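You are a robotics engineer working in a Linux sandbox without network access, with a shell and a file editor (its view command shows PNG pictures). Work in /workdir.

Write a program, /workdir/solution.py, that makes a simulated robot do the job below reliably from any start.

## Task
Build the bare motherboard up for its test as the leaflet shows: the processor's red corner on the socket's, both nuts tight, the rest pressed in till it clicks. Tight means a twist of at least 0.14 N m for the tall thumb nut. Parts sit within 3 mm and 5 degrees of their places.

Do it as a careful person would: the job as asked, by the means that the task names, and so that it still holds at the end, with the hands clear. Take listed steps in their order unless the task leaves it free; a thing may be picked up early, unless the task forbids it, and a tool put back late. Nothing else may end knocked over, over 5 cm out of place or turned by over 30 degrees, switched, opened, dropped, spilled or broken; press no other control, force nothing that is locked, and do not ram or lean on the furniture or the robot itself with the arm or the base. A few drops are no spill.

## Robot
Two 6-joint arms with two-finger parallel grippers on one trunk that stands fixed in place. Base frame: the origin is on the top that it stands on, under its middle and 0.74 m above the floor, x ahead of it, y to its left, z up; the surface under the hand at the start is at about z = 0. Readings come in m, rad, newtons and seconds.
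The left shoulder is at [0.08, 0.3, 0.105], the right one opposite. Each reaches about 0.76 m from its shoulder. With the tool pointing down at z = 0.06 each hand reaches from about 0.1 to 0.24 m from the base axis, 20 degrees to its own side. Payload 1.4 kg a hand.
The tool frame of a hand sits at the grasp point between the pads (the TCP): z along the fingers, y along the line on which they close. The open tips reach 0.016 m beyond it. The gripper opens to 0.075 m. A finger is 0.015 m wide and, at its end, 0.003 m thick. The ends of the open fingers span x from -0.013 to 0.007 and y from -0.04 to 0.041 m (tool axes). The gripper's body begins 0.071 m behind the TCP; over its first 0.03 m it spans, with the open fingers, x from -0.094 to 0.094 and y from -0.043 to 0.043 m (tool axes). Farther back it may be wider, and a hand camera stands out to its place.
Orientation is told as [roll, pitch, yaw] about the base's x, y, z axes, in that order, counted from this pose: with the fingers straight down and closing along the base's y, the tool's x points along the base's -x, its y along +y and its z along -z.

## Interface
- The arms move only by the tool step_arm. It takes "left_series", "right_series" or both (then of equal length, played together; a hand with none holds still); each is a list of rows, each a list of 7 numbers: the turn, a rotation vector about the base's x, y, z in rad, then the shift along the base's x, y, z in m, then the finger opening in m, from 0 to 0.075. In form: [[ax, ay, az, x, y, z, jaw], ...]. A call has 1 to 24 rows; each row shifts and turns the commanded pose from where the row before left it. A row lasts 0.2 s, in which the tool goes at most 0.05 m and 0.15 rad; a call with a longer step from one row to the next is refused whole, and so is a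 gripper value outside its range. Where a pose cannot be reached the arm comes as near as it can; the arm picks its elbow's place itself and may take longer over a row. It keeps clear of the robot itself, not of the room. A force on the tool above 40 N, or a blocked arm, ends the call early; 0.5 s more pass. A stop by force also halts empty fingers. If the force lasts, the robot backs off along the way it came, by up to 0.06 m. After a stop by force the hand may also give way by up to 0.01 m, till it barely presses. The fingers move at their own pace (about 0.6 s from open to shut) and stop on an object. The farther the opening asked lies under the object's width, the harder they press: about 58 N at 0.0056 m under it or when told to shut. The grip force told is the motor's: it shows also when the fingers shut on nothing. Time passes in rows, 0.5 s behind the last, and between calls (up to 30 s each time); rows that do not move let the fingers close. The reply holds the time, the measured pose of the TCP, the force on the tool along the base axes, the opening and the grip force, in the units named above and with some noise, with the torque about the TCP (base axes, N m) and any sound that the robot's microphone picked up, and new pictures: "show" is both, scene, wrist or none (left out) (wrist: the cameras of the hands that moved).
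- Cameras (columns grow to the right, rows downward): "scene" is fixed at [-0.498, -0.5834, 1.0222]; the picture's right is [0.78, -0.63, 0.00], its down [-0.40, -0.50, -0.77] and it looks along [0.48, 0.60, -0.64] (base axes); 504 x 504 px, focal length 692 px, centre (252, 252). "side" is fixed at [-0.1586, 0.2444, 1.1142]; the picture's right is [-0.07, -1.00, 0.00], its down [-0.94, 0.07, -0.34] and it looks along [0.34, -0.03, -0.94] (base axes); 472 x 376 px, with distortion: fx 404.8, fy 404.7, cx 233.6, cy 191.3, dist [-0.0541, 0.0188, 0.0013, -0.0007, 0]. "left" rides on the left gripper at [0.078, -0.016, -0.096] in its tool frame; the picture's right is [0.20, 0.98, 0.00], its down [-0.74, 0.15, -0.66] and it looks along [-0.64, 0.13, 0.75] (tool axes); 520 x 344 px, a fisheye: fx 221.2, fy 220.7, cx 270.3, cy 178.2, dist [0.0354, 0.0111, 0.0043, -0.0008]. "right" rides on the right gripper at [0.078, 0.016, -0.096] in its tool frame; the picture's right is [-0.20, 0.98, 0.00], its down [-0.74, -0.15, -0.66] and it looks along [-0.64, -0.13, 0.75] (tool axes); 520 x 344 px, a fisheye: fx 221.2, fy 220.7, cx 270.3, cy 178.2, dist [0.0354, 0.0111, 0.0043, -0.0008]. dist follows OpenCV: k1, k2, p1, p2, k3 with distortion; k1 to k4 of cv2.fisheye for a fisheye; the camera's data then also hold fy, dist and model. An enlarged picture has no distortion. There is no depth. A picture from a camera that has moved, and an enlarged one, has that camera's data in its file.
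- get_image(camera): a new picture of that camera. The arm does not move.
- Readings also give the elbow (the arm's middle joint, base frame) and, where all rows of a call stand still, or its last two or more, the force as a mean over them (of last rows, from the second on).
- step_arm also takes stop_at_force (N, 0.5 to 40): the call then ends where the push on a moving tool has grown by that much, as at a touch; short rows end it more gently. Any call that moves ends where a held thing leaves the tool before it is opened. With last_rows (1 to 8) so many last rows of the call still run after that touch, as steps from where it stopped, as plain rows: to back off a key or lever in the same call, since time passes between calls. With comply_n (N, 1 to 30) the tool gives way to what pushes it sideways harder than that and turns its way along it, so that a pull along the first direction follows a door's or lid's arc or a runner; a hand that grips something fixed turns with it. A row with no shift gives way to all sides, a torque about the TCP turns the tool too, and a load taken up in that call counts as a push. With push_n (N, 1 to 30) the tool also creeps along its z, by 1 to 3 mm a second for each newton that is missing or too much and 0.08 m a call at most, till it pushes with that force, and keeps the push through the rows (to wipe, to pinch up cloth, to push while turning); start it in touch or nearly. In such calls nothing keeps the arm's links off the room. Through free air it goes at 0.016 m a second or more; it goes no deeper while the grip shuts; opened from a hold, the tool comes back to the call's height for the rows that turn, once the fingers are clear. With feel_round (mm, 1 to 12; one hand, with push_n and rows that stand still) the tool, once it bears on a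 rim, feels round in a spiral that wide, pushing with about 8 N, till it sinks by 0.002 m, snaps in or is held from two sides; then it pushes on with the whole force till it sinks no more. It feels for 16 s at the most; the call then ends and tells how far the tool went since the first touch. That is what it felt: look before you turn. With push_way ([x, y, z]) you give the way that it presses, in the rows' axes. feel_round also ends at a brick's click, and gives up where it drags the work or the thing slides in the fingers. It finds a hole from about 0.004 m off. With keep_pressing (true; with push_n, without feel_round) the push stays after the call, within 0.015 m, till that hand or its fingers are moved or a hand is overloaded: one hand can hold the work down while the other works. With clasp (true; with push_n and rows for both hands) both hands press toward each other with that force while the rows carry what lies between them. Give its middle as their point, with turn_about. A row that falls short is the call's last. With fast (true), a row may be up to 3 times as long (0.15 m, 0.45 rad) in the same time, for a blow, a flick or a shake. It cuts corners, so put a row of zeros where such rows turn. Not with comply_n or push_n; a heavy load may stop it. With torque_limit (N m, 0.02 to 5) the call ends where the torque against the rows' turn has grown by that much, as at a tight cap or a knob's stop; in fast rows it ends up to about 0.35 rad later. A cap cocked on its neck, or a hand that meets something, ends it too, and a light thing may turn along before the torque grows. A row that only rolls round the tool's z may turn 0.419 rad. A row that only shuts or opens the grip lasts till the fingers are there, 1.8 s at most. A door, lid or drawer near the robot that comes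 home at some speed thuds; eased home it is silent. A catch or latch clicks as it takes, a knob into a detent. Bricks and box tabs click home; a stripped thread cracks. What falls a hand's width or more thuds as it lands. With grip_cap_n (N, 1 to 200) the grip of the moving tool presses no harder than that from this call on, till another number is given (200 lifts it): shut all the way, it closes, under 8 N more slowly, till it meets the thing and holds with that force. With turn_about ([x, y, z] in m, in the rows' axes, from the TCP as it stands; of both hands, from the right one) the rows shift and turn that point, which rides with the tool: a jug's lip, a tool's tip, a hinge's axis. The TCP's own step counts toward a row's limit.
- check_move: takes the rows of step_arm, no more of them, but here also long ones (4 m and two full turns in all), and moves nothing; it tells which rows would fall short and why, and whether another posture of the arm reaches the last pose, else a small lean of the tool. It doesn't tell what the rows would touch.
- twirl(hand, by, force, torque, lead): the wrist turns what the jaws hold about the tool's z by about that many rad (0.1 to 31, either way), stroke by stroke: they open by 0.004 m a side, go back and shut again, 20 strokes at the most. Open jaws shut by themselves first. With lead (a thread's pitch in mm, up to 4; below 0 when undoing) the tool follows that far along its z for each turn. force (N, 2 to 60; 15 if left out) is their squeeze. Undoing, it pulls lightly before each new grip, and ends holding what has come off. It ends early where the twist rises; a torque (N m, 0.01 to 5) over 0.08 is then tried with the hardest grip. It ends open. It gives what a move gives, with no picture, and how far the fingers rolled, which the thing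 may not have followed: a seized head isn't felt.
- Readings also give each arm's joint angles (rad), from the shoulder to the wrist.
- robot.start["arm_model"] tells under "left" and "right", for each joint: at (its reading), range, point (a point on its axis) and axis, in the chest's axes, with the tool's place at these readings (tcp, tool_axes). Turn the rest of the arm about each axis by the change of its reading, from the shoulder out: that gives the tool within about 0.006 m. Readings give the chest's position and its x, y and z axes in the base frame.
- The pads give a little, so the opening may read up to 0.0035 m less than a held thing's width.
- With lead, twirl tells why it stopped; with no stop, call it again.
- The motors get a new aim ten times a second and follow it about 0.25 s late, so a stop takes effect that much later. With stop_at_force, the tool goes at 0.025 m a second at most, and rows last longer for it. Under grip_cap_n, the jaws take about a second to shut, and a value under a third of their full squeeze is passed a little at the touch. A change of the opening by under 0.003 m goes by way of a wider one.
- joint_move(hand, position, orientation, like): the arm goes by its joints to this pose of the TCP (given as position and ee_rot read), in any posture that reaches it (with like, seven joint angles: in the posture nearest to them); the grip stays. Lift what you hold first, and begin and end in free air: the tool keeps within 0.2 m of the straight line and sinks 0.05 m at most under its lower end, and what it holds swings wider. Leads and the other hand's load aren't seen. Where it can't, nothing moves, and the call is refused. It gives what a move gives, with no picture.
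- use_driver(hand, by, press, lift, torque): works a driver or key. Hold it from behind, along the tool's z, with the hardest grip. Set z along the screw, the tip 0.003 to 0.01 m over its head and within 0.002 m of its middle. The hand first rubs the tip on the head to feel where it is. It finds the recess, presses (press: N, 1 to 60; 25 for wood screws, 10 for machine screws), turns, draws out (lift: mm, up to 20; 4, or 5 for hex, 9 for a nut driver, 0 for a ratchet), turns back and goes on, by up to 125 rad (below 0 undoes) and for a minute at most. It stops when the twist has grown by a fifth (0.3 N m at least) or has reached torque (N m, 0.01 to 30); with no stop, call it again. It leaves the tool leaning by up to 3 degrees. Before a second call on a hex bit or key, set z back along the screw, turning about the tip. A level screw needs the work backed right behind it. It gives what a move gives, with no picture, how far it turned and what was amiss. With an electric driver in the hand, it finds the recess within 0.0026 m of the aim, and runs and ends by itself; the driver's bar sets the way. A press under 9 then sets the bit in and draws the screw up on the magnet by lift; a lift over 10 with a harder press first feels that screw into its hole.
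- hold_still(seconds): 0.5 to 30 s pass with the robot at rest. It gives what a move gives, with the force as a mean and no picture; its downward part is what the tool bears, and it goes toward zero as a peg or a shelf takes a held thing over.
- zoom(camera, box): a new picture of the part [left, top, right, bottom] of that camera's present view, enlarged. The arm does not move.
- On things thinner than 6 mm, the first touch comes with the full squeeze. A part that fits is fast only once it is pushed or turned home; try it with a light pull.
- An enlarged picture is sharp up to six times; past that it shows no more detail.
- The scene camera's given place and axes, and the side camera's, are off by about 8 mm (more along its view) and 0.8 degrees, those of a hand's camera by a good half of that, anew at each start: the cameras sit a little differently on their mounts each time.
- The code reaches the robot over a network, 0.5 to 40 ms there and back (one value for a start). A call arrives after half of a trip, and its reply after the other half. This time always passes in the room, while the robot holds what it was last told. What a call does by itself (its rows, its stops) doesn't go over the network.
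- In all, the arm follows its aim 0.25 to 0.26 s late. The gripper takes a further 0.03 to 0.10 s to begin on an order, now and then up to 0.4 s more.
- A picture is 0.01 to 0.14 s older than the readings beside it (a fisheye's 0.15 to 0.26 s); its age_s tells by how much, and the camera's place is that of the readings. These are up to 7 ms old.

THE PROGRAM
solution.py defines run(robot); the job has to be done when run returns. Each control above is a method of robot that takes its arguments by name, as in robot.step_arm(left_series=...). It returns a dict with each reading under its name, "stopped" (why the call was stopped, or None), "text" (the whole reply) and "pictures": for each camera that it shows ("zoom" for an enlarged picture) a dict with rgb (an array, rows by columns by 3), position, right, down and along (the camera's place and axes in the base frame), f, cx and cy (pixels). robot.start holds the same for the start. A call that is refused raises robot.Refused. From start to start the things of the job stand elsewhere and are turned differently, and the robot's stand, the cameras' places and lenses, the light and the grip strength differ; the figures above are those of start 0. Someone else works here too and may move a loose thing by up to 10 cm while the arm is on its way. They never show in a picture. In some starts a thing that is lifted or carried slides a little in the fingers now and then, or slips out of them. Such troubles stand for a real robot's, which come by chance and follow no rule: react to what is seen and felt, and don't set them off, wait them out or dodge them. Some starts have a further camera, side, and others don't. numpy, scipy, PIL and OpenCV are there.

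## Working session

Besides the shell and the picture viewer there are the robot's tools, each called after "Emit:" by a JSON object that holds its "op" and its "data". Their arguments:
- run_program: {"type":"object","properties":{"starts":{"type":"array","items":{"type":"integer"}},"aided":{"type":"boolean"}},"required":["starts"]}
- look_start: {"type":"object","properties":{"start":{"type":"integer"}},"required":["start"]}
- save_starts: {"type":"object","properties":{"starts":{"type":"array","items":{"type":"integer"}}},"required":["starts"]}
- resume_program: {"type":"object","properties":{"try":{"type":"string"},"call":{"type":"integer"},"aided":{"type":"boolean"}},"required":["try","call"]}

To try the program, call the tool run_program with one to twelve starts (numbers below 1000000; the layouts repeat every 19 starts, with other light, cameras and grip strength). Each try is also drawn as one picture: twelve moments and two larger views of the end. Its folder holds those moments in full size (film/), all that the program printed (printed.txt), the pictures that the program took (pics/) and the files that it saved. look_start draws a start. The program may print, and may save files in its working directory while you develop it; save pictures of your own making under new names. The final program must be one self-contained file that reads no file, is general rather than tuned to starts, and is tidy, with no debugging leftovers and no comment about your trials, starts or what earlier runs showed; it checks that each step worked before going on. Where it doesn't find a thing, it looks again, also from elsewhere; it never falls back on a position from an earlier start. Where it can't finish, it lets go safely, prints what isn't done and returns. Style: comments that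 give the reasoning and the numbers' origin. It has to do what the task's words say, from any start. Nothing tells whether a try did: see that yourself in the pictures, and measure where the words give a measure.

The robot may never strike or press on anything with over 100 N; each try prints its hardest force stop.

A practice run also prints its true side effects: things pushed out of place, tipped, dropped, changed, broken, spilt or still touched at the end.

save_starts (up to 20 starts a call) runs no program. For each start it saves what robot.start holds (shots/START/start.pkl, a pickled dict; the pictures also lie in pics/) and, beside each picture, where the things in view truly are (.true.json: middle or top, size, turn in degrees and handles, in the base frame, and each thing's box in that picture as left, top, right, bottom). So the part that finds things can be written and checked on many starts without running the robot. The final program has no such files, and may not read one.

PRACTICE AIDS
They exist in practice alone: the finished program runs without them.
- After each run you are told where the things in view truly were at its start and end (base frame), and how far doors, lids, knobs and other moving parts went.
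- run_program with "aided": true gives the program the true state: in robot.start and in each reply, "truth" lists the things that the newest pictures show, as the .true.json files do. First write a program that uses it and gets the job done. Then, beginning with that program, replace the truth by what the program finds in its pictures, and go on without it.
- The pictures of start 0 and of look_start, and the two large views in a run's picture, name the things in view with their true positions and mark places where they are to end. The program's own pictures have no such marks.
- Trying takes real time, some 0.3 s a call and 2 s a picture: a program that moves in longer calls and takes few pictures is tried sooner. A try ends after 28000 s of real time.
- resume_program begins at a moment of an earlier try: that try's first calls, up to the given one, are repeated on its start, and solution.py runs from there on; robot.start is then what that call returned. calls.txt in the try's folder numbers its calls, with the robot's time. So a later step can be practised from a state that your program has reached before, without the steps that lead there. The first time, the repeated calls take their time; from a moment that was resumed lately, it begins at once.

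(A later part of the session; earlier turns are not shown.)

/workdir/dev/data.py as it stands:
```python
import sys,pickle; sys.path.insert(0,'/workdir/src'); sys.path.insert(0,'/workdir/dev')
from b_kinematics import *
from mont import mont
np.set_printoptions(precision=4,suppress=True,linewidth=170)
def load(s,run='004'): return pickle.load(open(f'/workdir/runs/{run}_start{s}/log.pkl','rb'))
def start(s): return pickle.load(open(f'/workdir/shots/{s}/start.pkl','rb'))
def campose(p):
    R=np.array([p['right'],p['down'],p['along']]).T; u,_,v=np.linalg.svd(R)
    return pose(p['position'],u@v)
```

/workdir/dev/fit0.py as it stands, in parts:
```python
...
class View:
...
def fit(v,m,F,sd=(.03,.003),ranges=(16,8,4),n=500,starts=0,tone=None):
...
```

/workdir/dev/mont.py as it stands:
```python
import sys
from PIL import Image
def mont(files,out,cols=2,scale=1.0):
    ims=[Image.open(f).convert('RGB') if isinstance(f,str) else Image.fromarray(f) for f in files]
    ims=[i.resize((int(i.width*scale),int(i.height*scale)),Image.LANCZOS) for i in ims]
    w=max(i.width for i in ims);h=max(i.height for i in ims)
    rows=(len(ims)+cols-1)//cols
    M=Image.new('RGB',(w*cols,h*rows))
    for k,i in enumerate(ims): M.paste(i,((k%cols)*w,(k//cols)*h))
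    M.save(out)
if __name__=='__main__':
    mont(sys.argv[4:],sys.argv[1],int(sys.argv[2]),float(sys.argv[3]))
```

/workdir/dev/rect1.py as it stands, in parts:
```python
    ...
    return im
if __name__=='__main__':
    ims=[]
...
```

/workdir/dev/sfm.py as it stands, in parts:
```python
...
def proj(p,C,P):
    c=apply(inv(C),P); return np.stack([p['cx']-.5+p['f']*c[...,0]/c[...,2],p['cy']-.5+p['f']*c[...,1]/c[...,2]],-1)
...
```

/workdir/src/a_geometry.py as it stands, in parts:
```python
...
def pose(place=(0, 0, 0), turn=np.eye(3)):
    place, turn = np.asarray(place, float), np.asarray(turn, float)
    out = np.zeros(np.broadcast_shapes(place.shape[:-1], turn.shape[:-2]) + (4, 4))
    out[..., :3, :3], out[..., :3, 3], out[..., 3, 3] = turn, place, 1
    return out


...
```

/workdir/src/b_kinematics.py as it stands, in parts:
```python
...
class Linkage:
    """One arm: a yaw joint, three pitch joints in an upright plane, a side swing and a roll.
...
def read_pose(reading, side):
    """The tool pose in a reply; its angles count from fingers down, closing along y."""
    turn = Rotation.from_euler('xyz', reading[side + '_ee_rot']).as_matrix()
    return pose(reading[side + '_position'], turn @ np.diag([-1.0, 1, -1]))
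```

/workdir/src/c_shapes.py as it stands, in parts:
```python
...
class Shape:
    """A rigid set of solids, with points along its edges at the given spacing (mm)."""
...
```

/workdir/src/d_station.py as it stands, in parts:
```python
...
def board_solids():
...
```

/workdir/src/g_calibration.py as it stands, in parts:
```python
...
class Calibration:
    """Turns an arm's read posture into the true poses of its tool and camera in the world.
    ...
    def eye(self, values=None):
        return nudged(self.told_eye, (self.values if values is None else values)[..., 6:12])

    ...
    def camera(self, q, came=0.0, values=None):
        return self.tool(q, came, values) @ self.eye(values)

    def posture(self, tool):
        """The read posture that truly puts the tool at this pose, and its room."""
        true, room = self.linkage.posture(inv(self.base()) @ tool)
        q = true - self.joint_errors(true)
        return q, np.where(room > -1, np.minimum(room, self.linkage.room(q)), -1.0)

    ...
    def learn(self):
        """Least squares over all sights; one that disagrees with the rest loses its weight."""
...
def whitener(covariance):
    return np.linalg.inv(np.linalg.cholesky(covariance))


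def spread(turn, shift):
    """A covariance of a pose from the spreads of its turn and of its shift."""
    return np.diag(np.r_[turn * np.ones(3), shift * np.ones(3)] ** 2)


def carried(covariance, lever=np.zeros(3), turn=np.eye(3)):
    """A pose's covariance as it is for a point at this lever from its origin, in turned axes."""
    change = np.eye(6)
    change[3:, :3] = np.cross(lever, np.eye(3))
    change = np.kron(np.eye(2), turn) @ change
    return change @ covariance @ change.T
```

View /tmp/m.png

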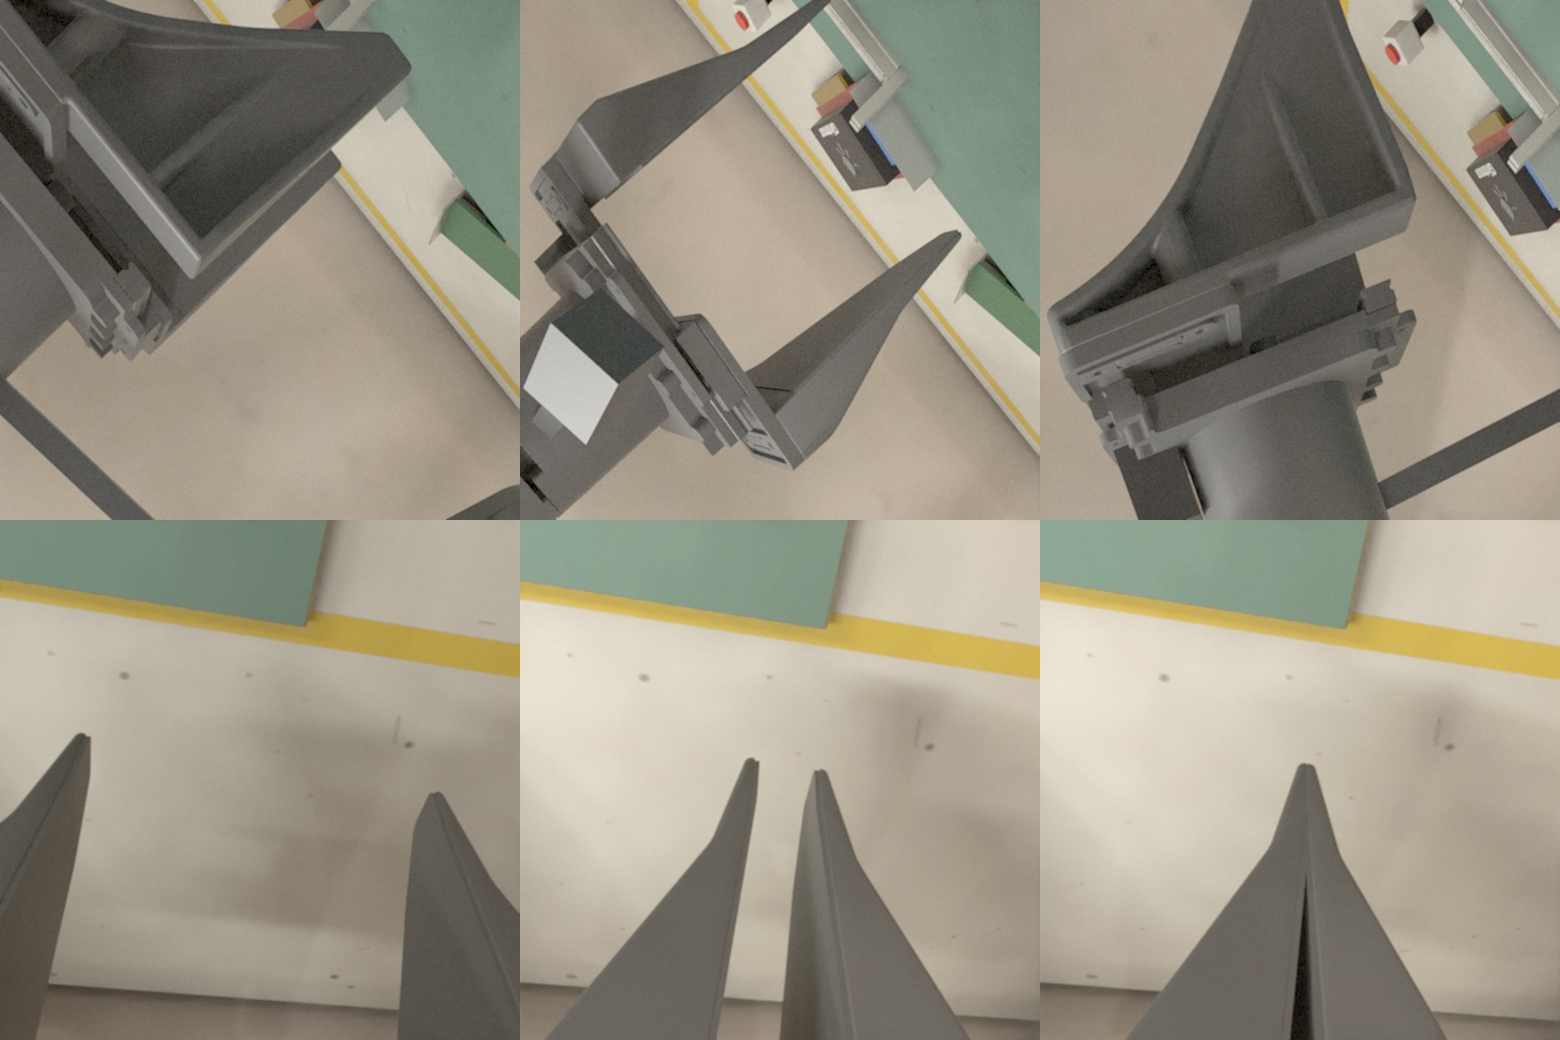

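```bash
cd /workdir/dev; cat rect1.py | head -20; cat > hand1.py <<'E'
from data import *
from sfm import proj
def plane(p,C,o,u,v,ur,vr,res=.0004,step=10,gam=.5):
    us=np.arange(ur[0],ur[1],res); vs=np.arange(vr[0],vr[1],res)
    P=np.array(o)+us[None,:,None]*np.array(u)+vs[:,None,None]*np.array(v)
    uv=proj(p,C,P.reshape(-1,3)).reshape(len(vs),len(us),2).astype(np.float32)
    im=((cv2.remap(p['rgb'],uv,None,cv2.INTER_CUBIC)/255)**gam*255).astype(np.uint8); ov=im.copy()
    for a in range(int(np.ceil(ur[0]*1000/step))*step,int(ur[1]*1000)+1,step):
        x=int(round((a/1000-ur[0])/res)); cv2.line(ov,(x,0),(x,9999),(255,255,0) if a else (255,0,0),1)
        if a%(2*step)==0: cv2.putText(im,str(a),(x+1,10),0,.35,(0,0,255)); cv2.putText(ov,str(a),(x+1,10),0,.35,(0,0,255))
    for a in range(int(np.ceil(vr[0]*1000/step))*step,int(vr[1]*1000)+1,step):
        y=int(round((a/1000-vr[0])/res)); cv2.line(ov,(0,y),(9999,y),(255,255,0) if a else (255,0,0),1)
        if a%(2*step)==0: cv2.putText(im,str(a),(0,y-1),0,.35,(0,0,255)); cv2.putText(ov,str(a),(0,y-1),0,.35,(0,0,255))
    return cv2.addWeighted(im,.72,ov,.28,0)
if __name__=='__main__':
    lg=[e for e in load(11,'005') if e['tag']=='hand']; ims=[]
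    for i,e in enumerate(lg):
        C=inv(read_pose(e['reading'],'left'))@campose(e['zoom']); print(i,C[:3,3])
    for i,o,u in ((0,(0,-.04,0),X),(0,(0,0,0),X),(4,(0,0,0),Y),(2,(-.044,0,0),Y)):
        e=lg[i]; C=inv(read_pose(e['reading'],'left'))@campose(e['zoom'])
        ims.append(plane(e['zoom'],C,o,u,Z,(-.16,.14),(-.26,.05),.00045))
    mont(ims,'/tmp/m.png',2)
E
python3 hand1.py
```

```text
from sfm import *
S=pickle.load(open('sfm.pkl','rb')); x=pickle.load(open('kinx.pkl','rb'))
G=pose([x[3],x[4],0],rot([0,0,x[2]]))
def grid(im,x1,y1,res,step=10):
    im=im.copy(); H,W=im.shape[:2]; ov=im.copy()
    for k in range(-100,100):
        r=int(round((x1-k*step*1e-3)/res)); c=int(round((y1-k*step*1e-3)/res))
        cv2.line(ov,(0,r),(W,r),(255,255,255),1); cv2.line(ov,(c,0),(c,H),(255,255,255),1)
    im=cv2.addWeighted(im,.8,ov,.2,0)
    for k in range(-100,100):
        r=int(round((x1-k*step*1e-3)/res)); c=int(round((y1-k*step*1e-3)/res))
        cv2.putText(im,str(k*step),(0,r+4),0,.4,(255,255,0),1); cv2.putText(im,str(k*step),(c-10,10),0,.4,(255,255,0),1)
    return im
if __name__=='__main__':
    ims=[]
    for s in (0,1,2,16):
        lg=load(s)
        for i in range(20):
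            if (s,i) not in S or S[s,i][1]<35: continue
            C=S[s,i][0].copy(); C[:3,3]*=1+x[6]; C=G@C
0 [ 0.0206 -0.3613 -0.1034]
1 [-0.2447 -0.2768 -0.1097]
2 [-0.3775 -0.0402 -0.1118]
3 [ 0.2597 -0.2222 -0.1087]
4 [ 0.3362 -0.0574 -0.1067]
5 [-0.3159  0.2042 -0.1066]
6 [-0.1872 -0.0411  0.247 ]
7 [ 0.0183 -0.1618  0.2529]
8 [-0.0392 -0.356  -0.1239]
9 [-0.3814  0.0121 -0.1142]
```

View /tmp/m.png

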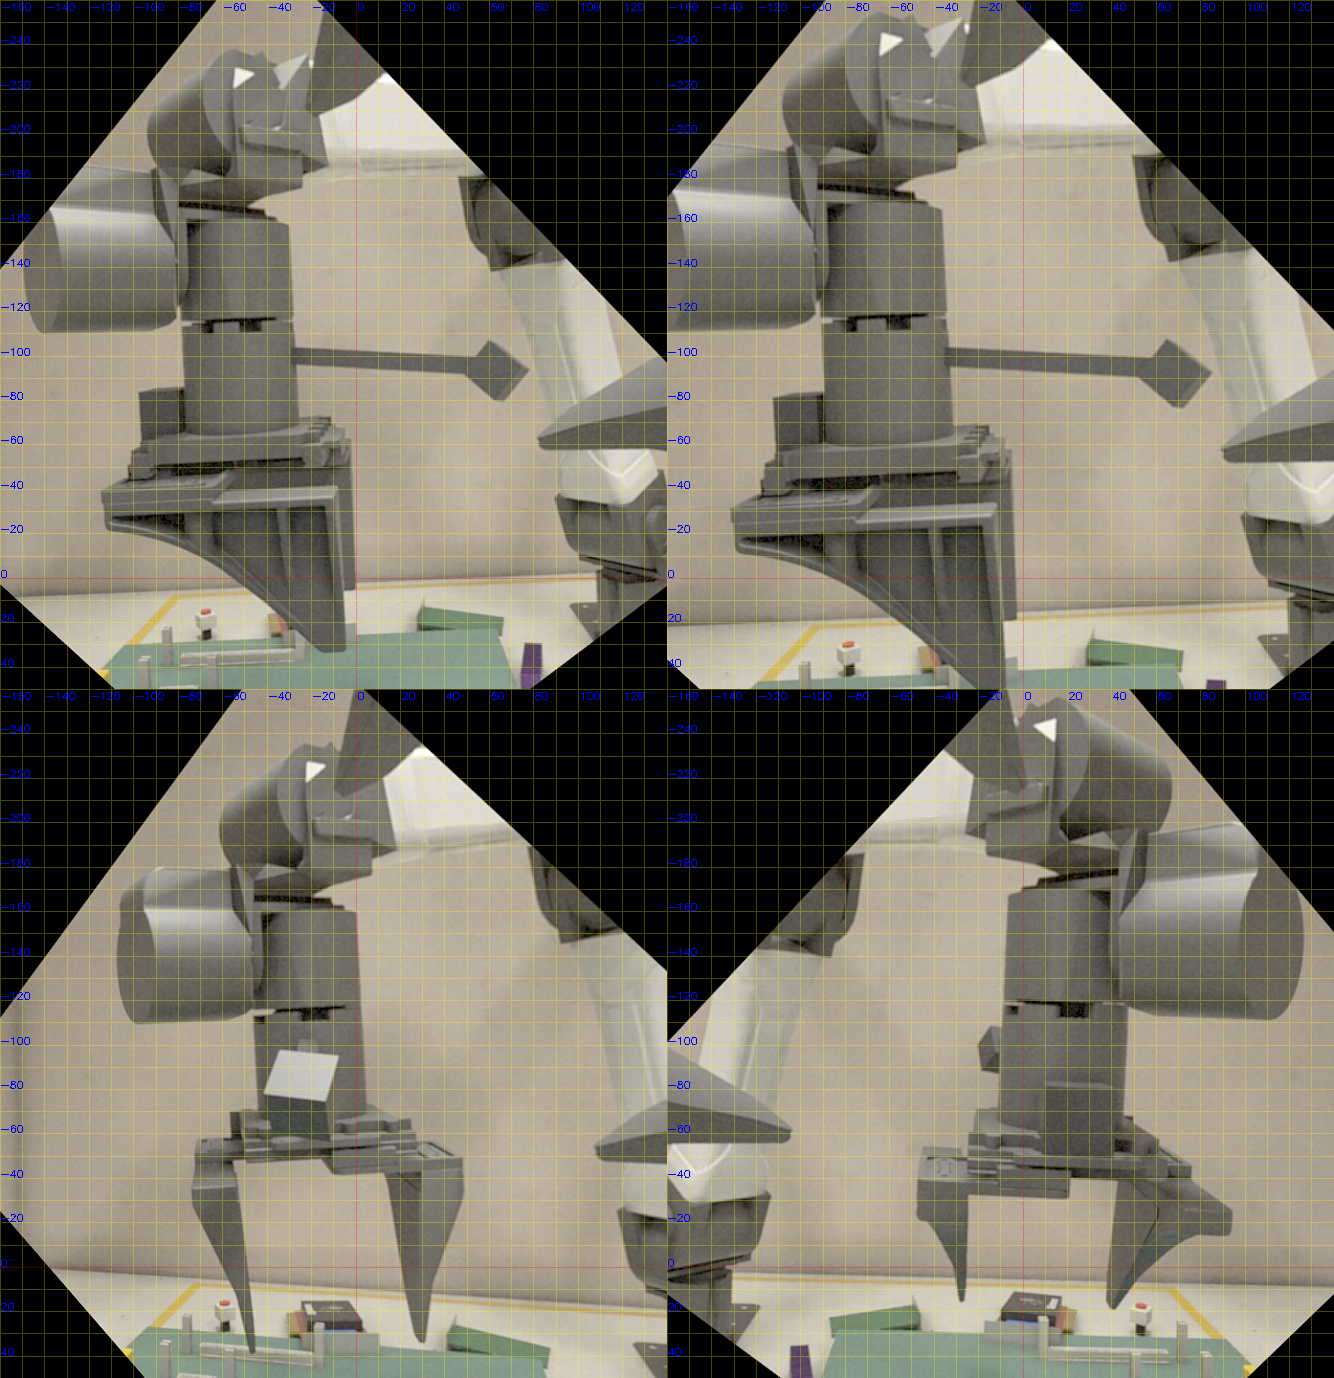

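```bash
cd /workdir/dev
cat > poses005.py <<'E'
from fit0 import *
from g_calibration import *
m=Shape(board_solids()[1:],1.0); out={}
for s,by in ((9,.275),(13,-.025)):
    lg=load(s,'005'); d=start(s); side=lg[0]['side']
    L=Linkage(d['arm_model'][side],np.array(d['chest position'])); E=inv(read_pose(d,side))@campose(d['pictures'][side]); cal=Calibration(L,E); cal.told_base=pose([-.33,-by,0])
    for rnd in range(2):
      sights=[]
      for i,e in enumerate(lg):
        if e['tag']!='board': continue
        q=L.posture(campose(e['zoom'])@inv(E))[0]; came=np.tanh(e['dq'][0]/.01)
        v=View(e['zoom'],cal.camera(q,came)); F=np.eye(4)
        if rnd==0: F,ql=fit(v,m,F,sd=(.03,.01),ranges=(60,24,12),starts=300)
        F,ql=fit(v,m,F,ranges=(12,8,6,4,3,3,3),n=1500); C=inv(F)@v.pose; print(round(ql,2),end=' ')
        if ql>.45: sights.append((q,came,C,whitener(carried(spread(.002,.0003),C[:3,3])))); out[s,i]=(C,1)
        if rnd==0 and sights: cal.sights=sights; cal.learn()
      cal.sights=sights; cal.learn(); print()
    for i,e in enumerate(lg):
        if (s,i) not in out: out[s,i]=(cal.camera(L.posture(campose(e['zoom'])@inv(E))[0],np.tanh(e['dq'][0]/.01)),2)
    print([(i,tuple(np.round((e['target']-[.33,by,0])[:2]*1e3).astype(int).tolist())) for i,e in enumerate(lg) if e['tag']=='holder'][::4])
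pickle.dump(out,open('poses005.pkl','wb'))
g=lambda im:((im/255)**.7*255).astype(np.uint8)
lg=load(9,'005'); mont([g(e['zoom']['rgb']) for e in lg[14:30]],'/tmp/m.png',4,.8)
lg=load(13,'005'); mont([g(lg[i]['zoom']['rgb']) for i in (15,18,19,20,22,23,24,27,28,29,34,35,36,38,39,40)],'/tmp/m2.png',4,.8)
E
OMP_NUM_THREADS=1 python3 poses005.py
```

```text
0.71 0.66 0.71 0.69 0.72 0.75 0.74 0.75 0.75 0.72 0.74 0.69 0.74 0.71 
0.71 0.66 0.71 0.69 0.72 0.75 0.73 0.75 0.75 0.72 0.74 0.69 0.74 0.71 
[(14, (55, 287)), (18, (85, 230)), (22, (115, 172)), (26, (25, 172)), (30, (-140, 320)), (34, (140, 320))]
0.7 0.69 0.65 0.72 0.7 0.73 0.7 0.66 0.71 0.68 0.68 0.69 0.72 0.72 
0.7 0.69 0.65 0.72 0.7 0.73 0.7 0.66 0.71 0.68 0.68 0.69 0.72 0.72 
[(14, (0, -158)), (18, (-115, -178)), (22, (-47, -268)), (26, (30, -268)), (30, (118, -200)), (34, (118, -290)), (38, (-140, -320))]
```

View /tmp/m.png

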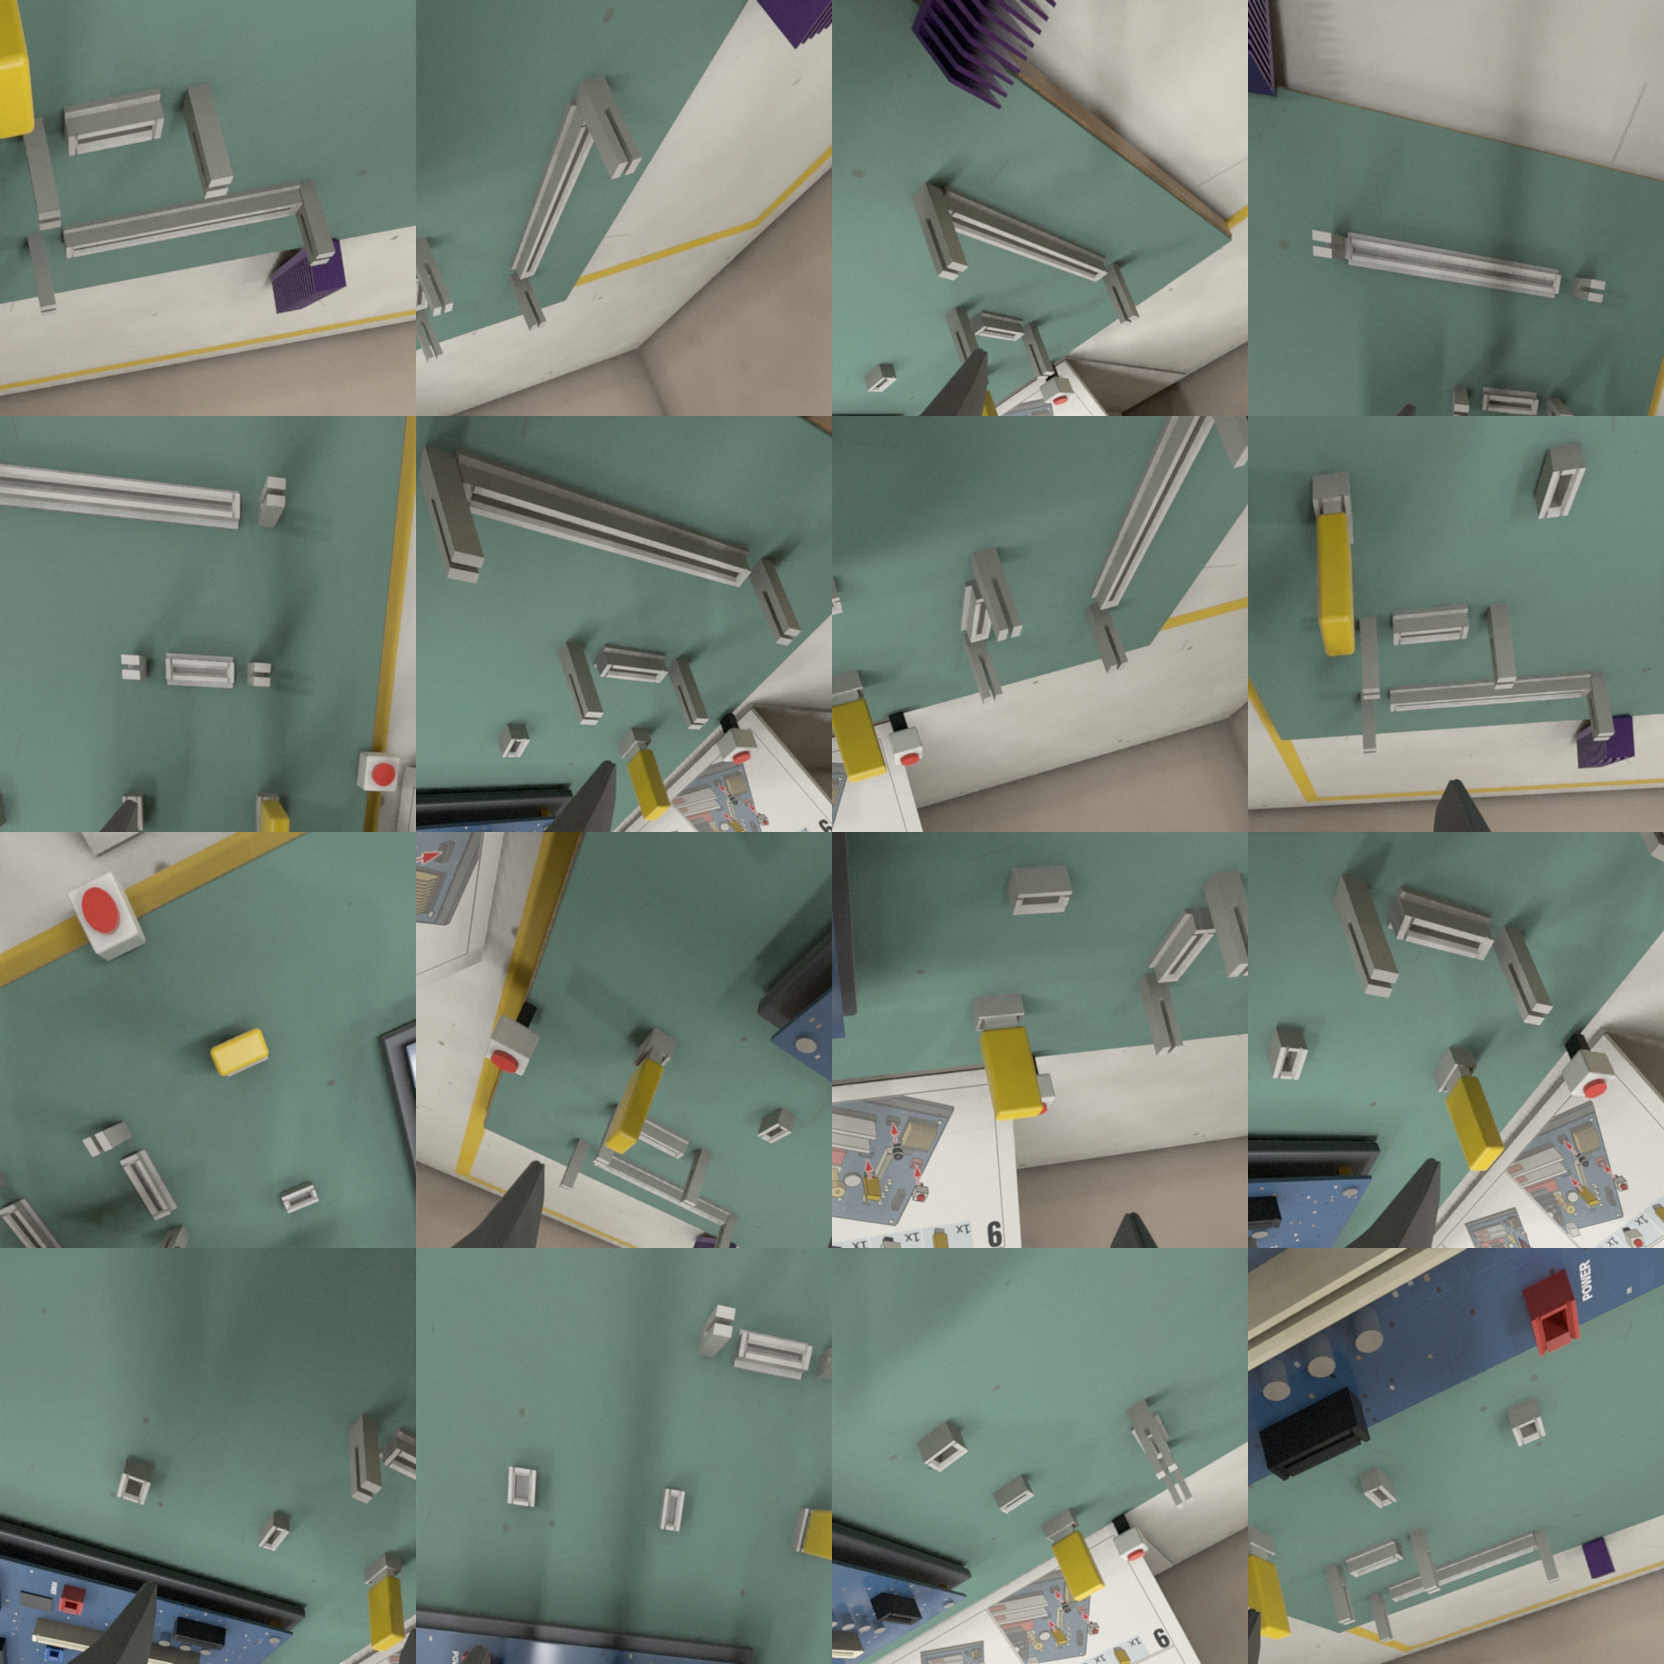

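View /tmp/m2.png

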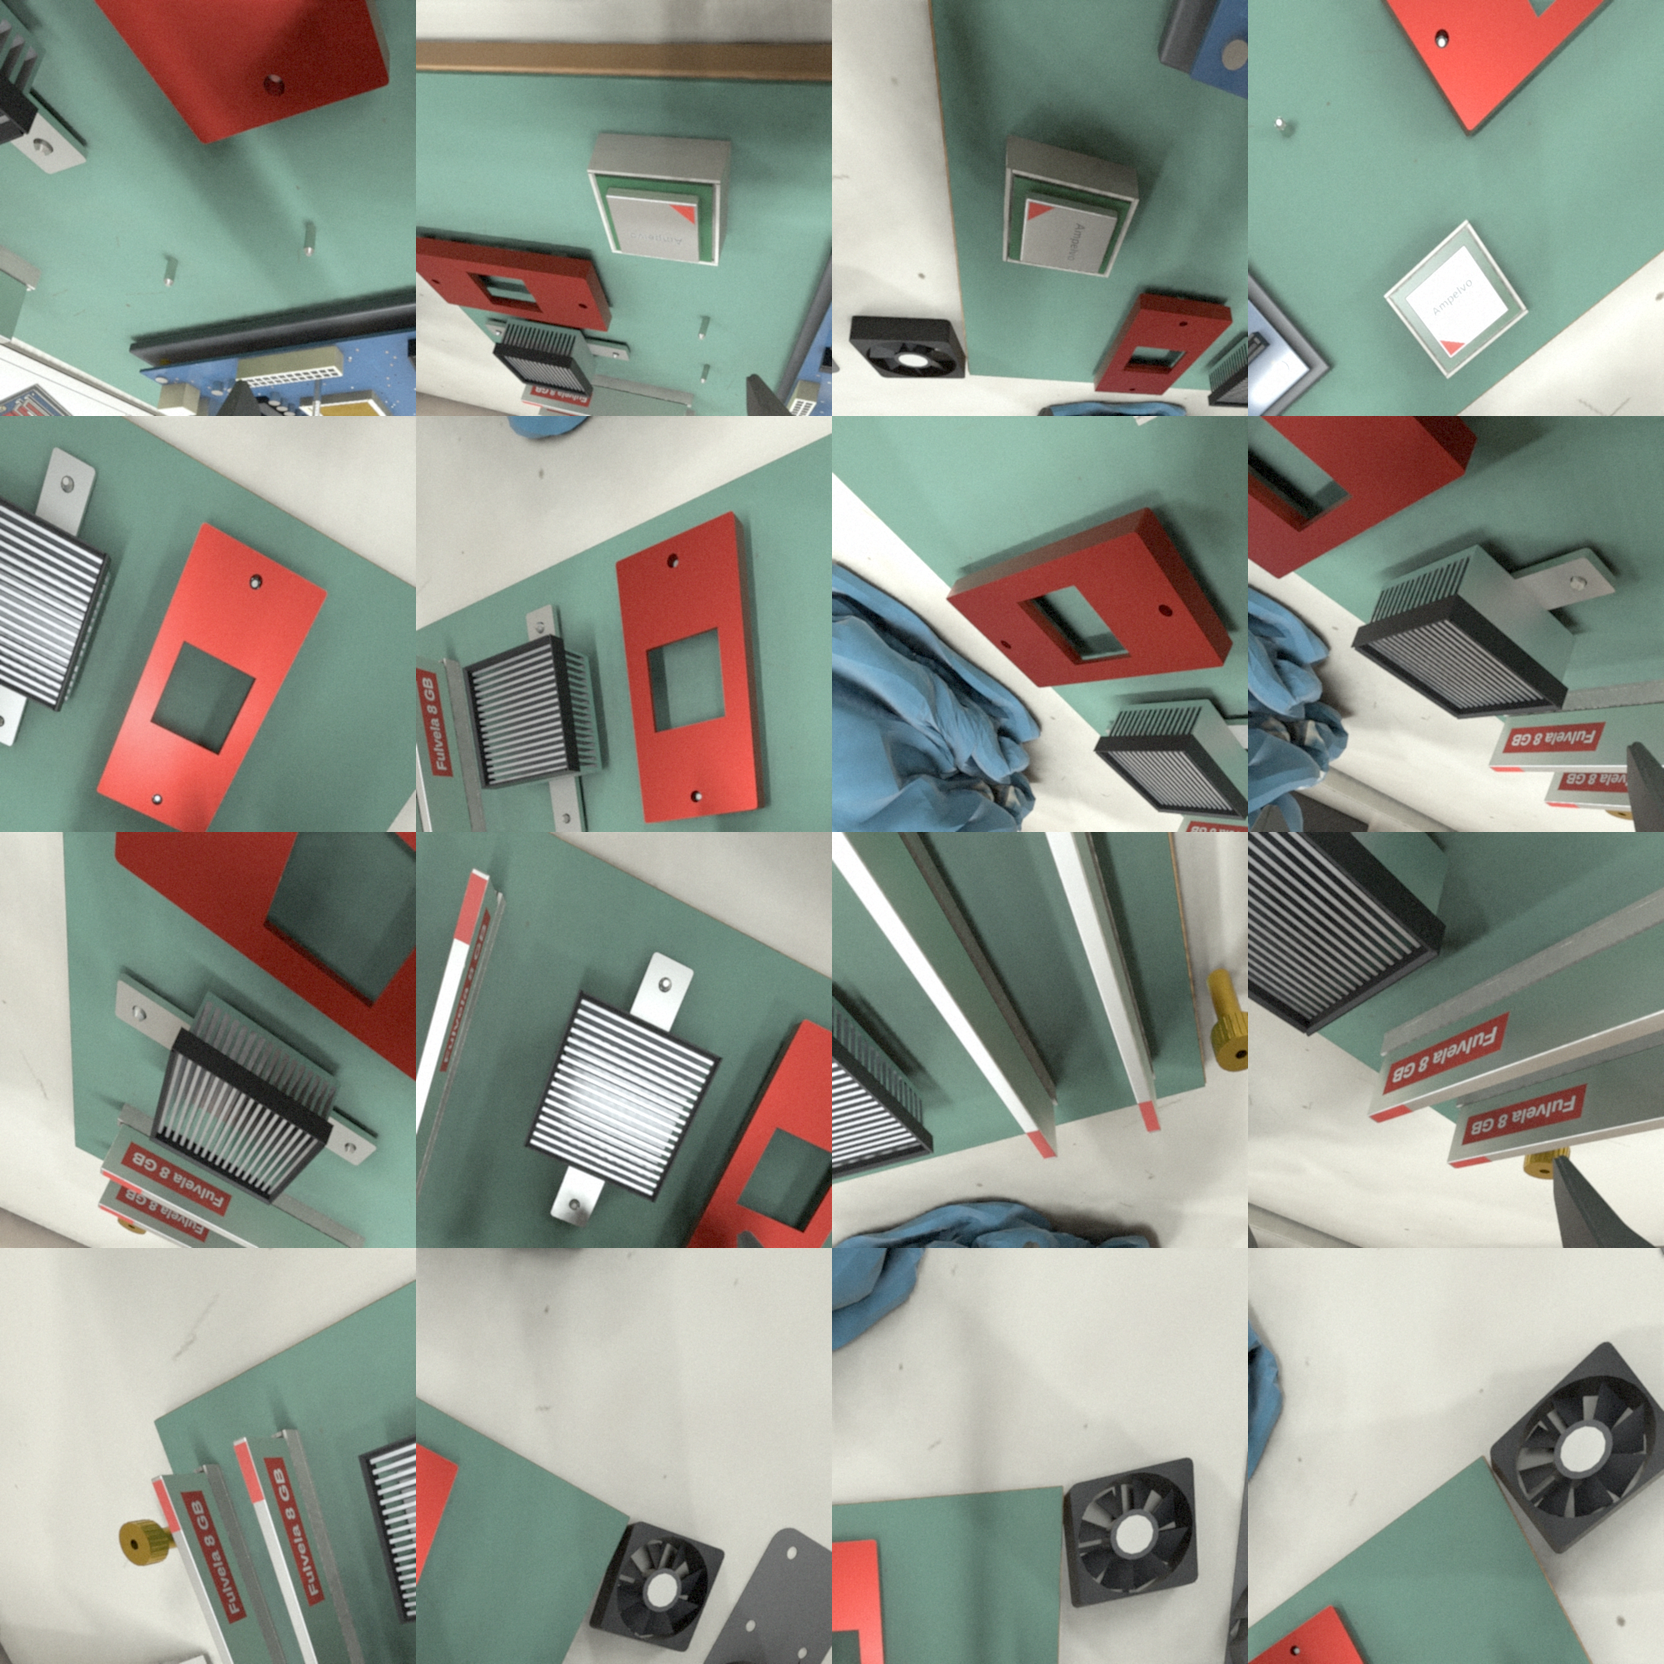

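```bash
cd /workdir/dev; cat > rect4.py <<'E'
from hand1 import *
P=pickle.load(open('poses005.pkl','rb')); a=load(9,'005'); b=load(13,'005')
def f(s,i,o,u,v,ur,vr,res): return plane((a if s==9 else b)[i]['zoom'],P[s,i][0],o,u,v,np.array(ur)*MM,np.array(vr)*MM,res*MM,gam=.7)
ims=[f(9,17,(0,0,.012),X,Y,(-10,170),(210,345),.33),f(9,18,(0,0,.012),X,Y,(20,180),(160,300),.33),f(9,14,(0,.288,0),X,Z,(-10,150),(0,70),.3),
 f(9,21,(0,.228,0),X,Z,(20,150),(0,70),.3),f(9,27,(0,0,.012),X,Y,(-30,130),(110,250),.33),f(13,18,(-.136,0,0),Y,Z,(-230,-130),(-10,50),.2),
 f(13,20,(0,0,.027),X,Y,(-170,-10),(-260,-120),.33),f(13,29,(0,0,.015),X,Y,(-30,130),(-340,-200),.33),f(13,27,(0,-.243,0),X,Z,(-10,80),(0,60),.2)]
mont(ims,'/tmp/m.png',3)
E
python3 rect4.py
```

```text
(no output)
```

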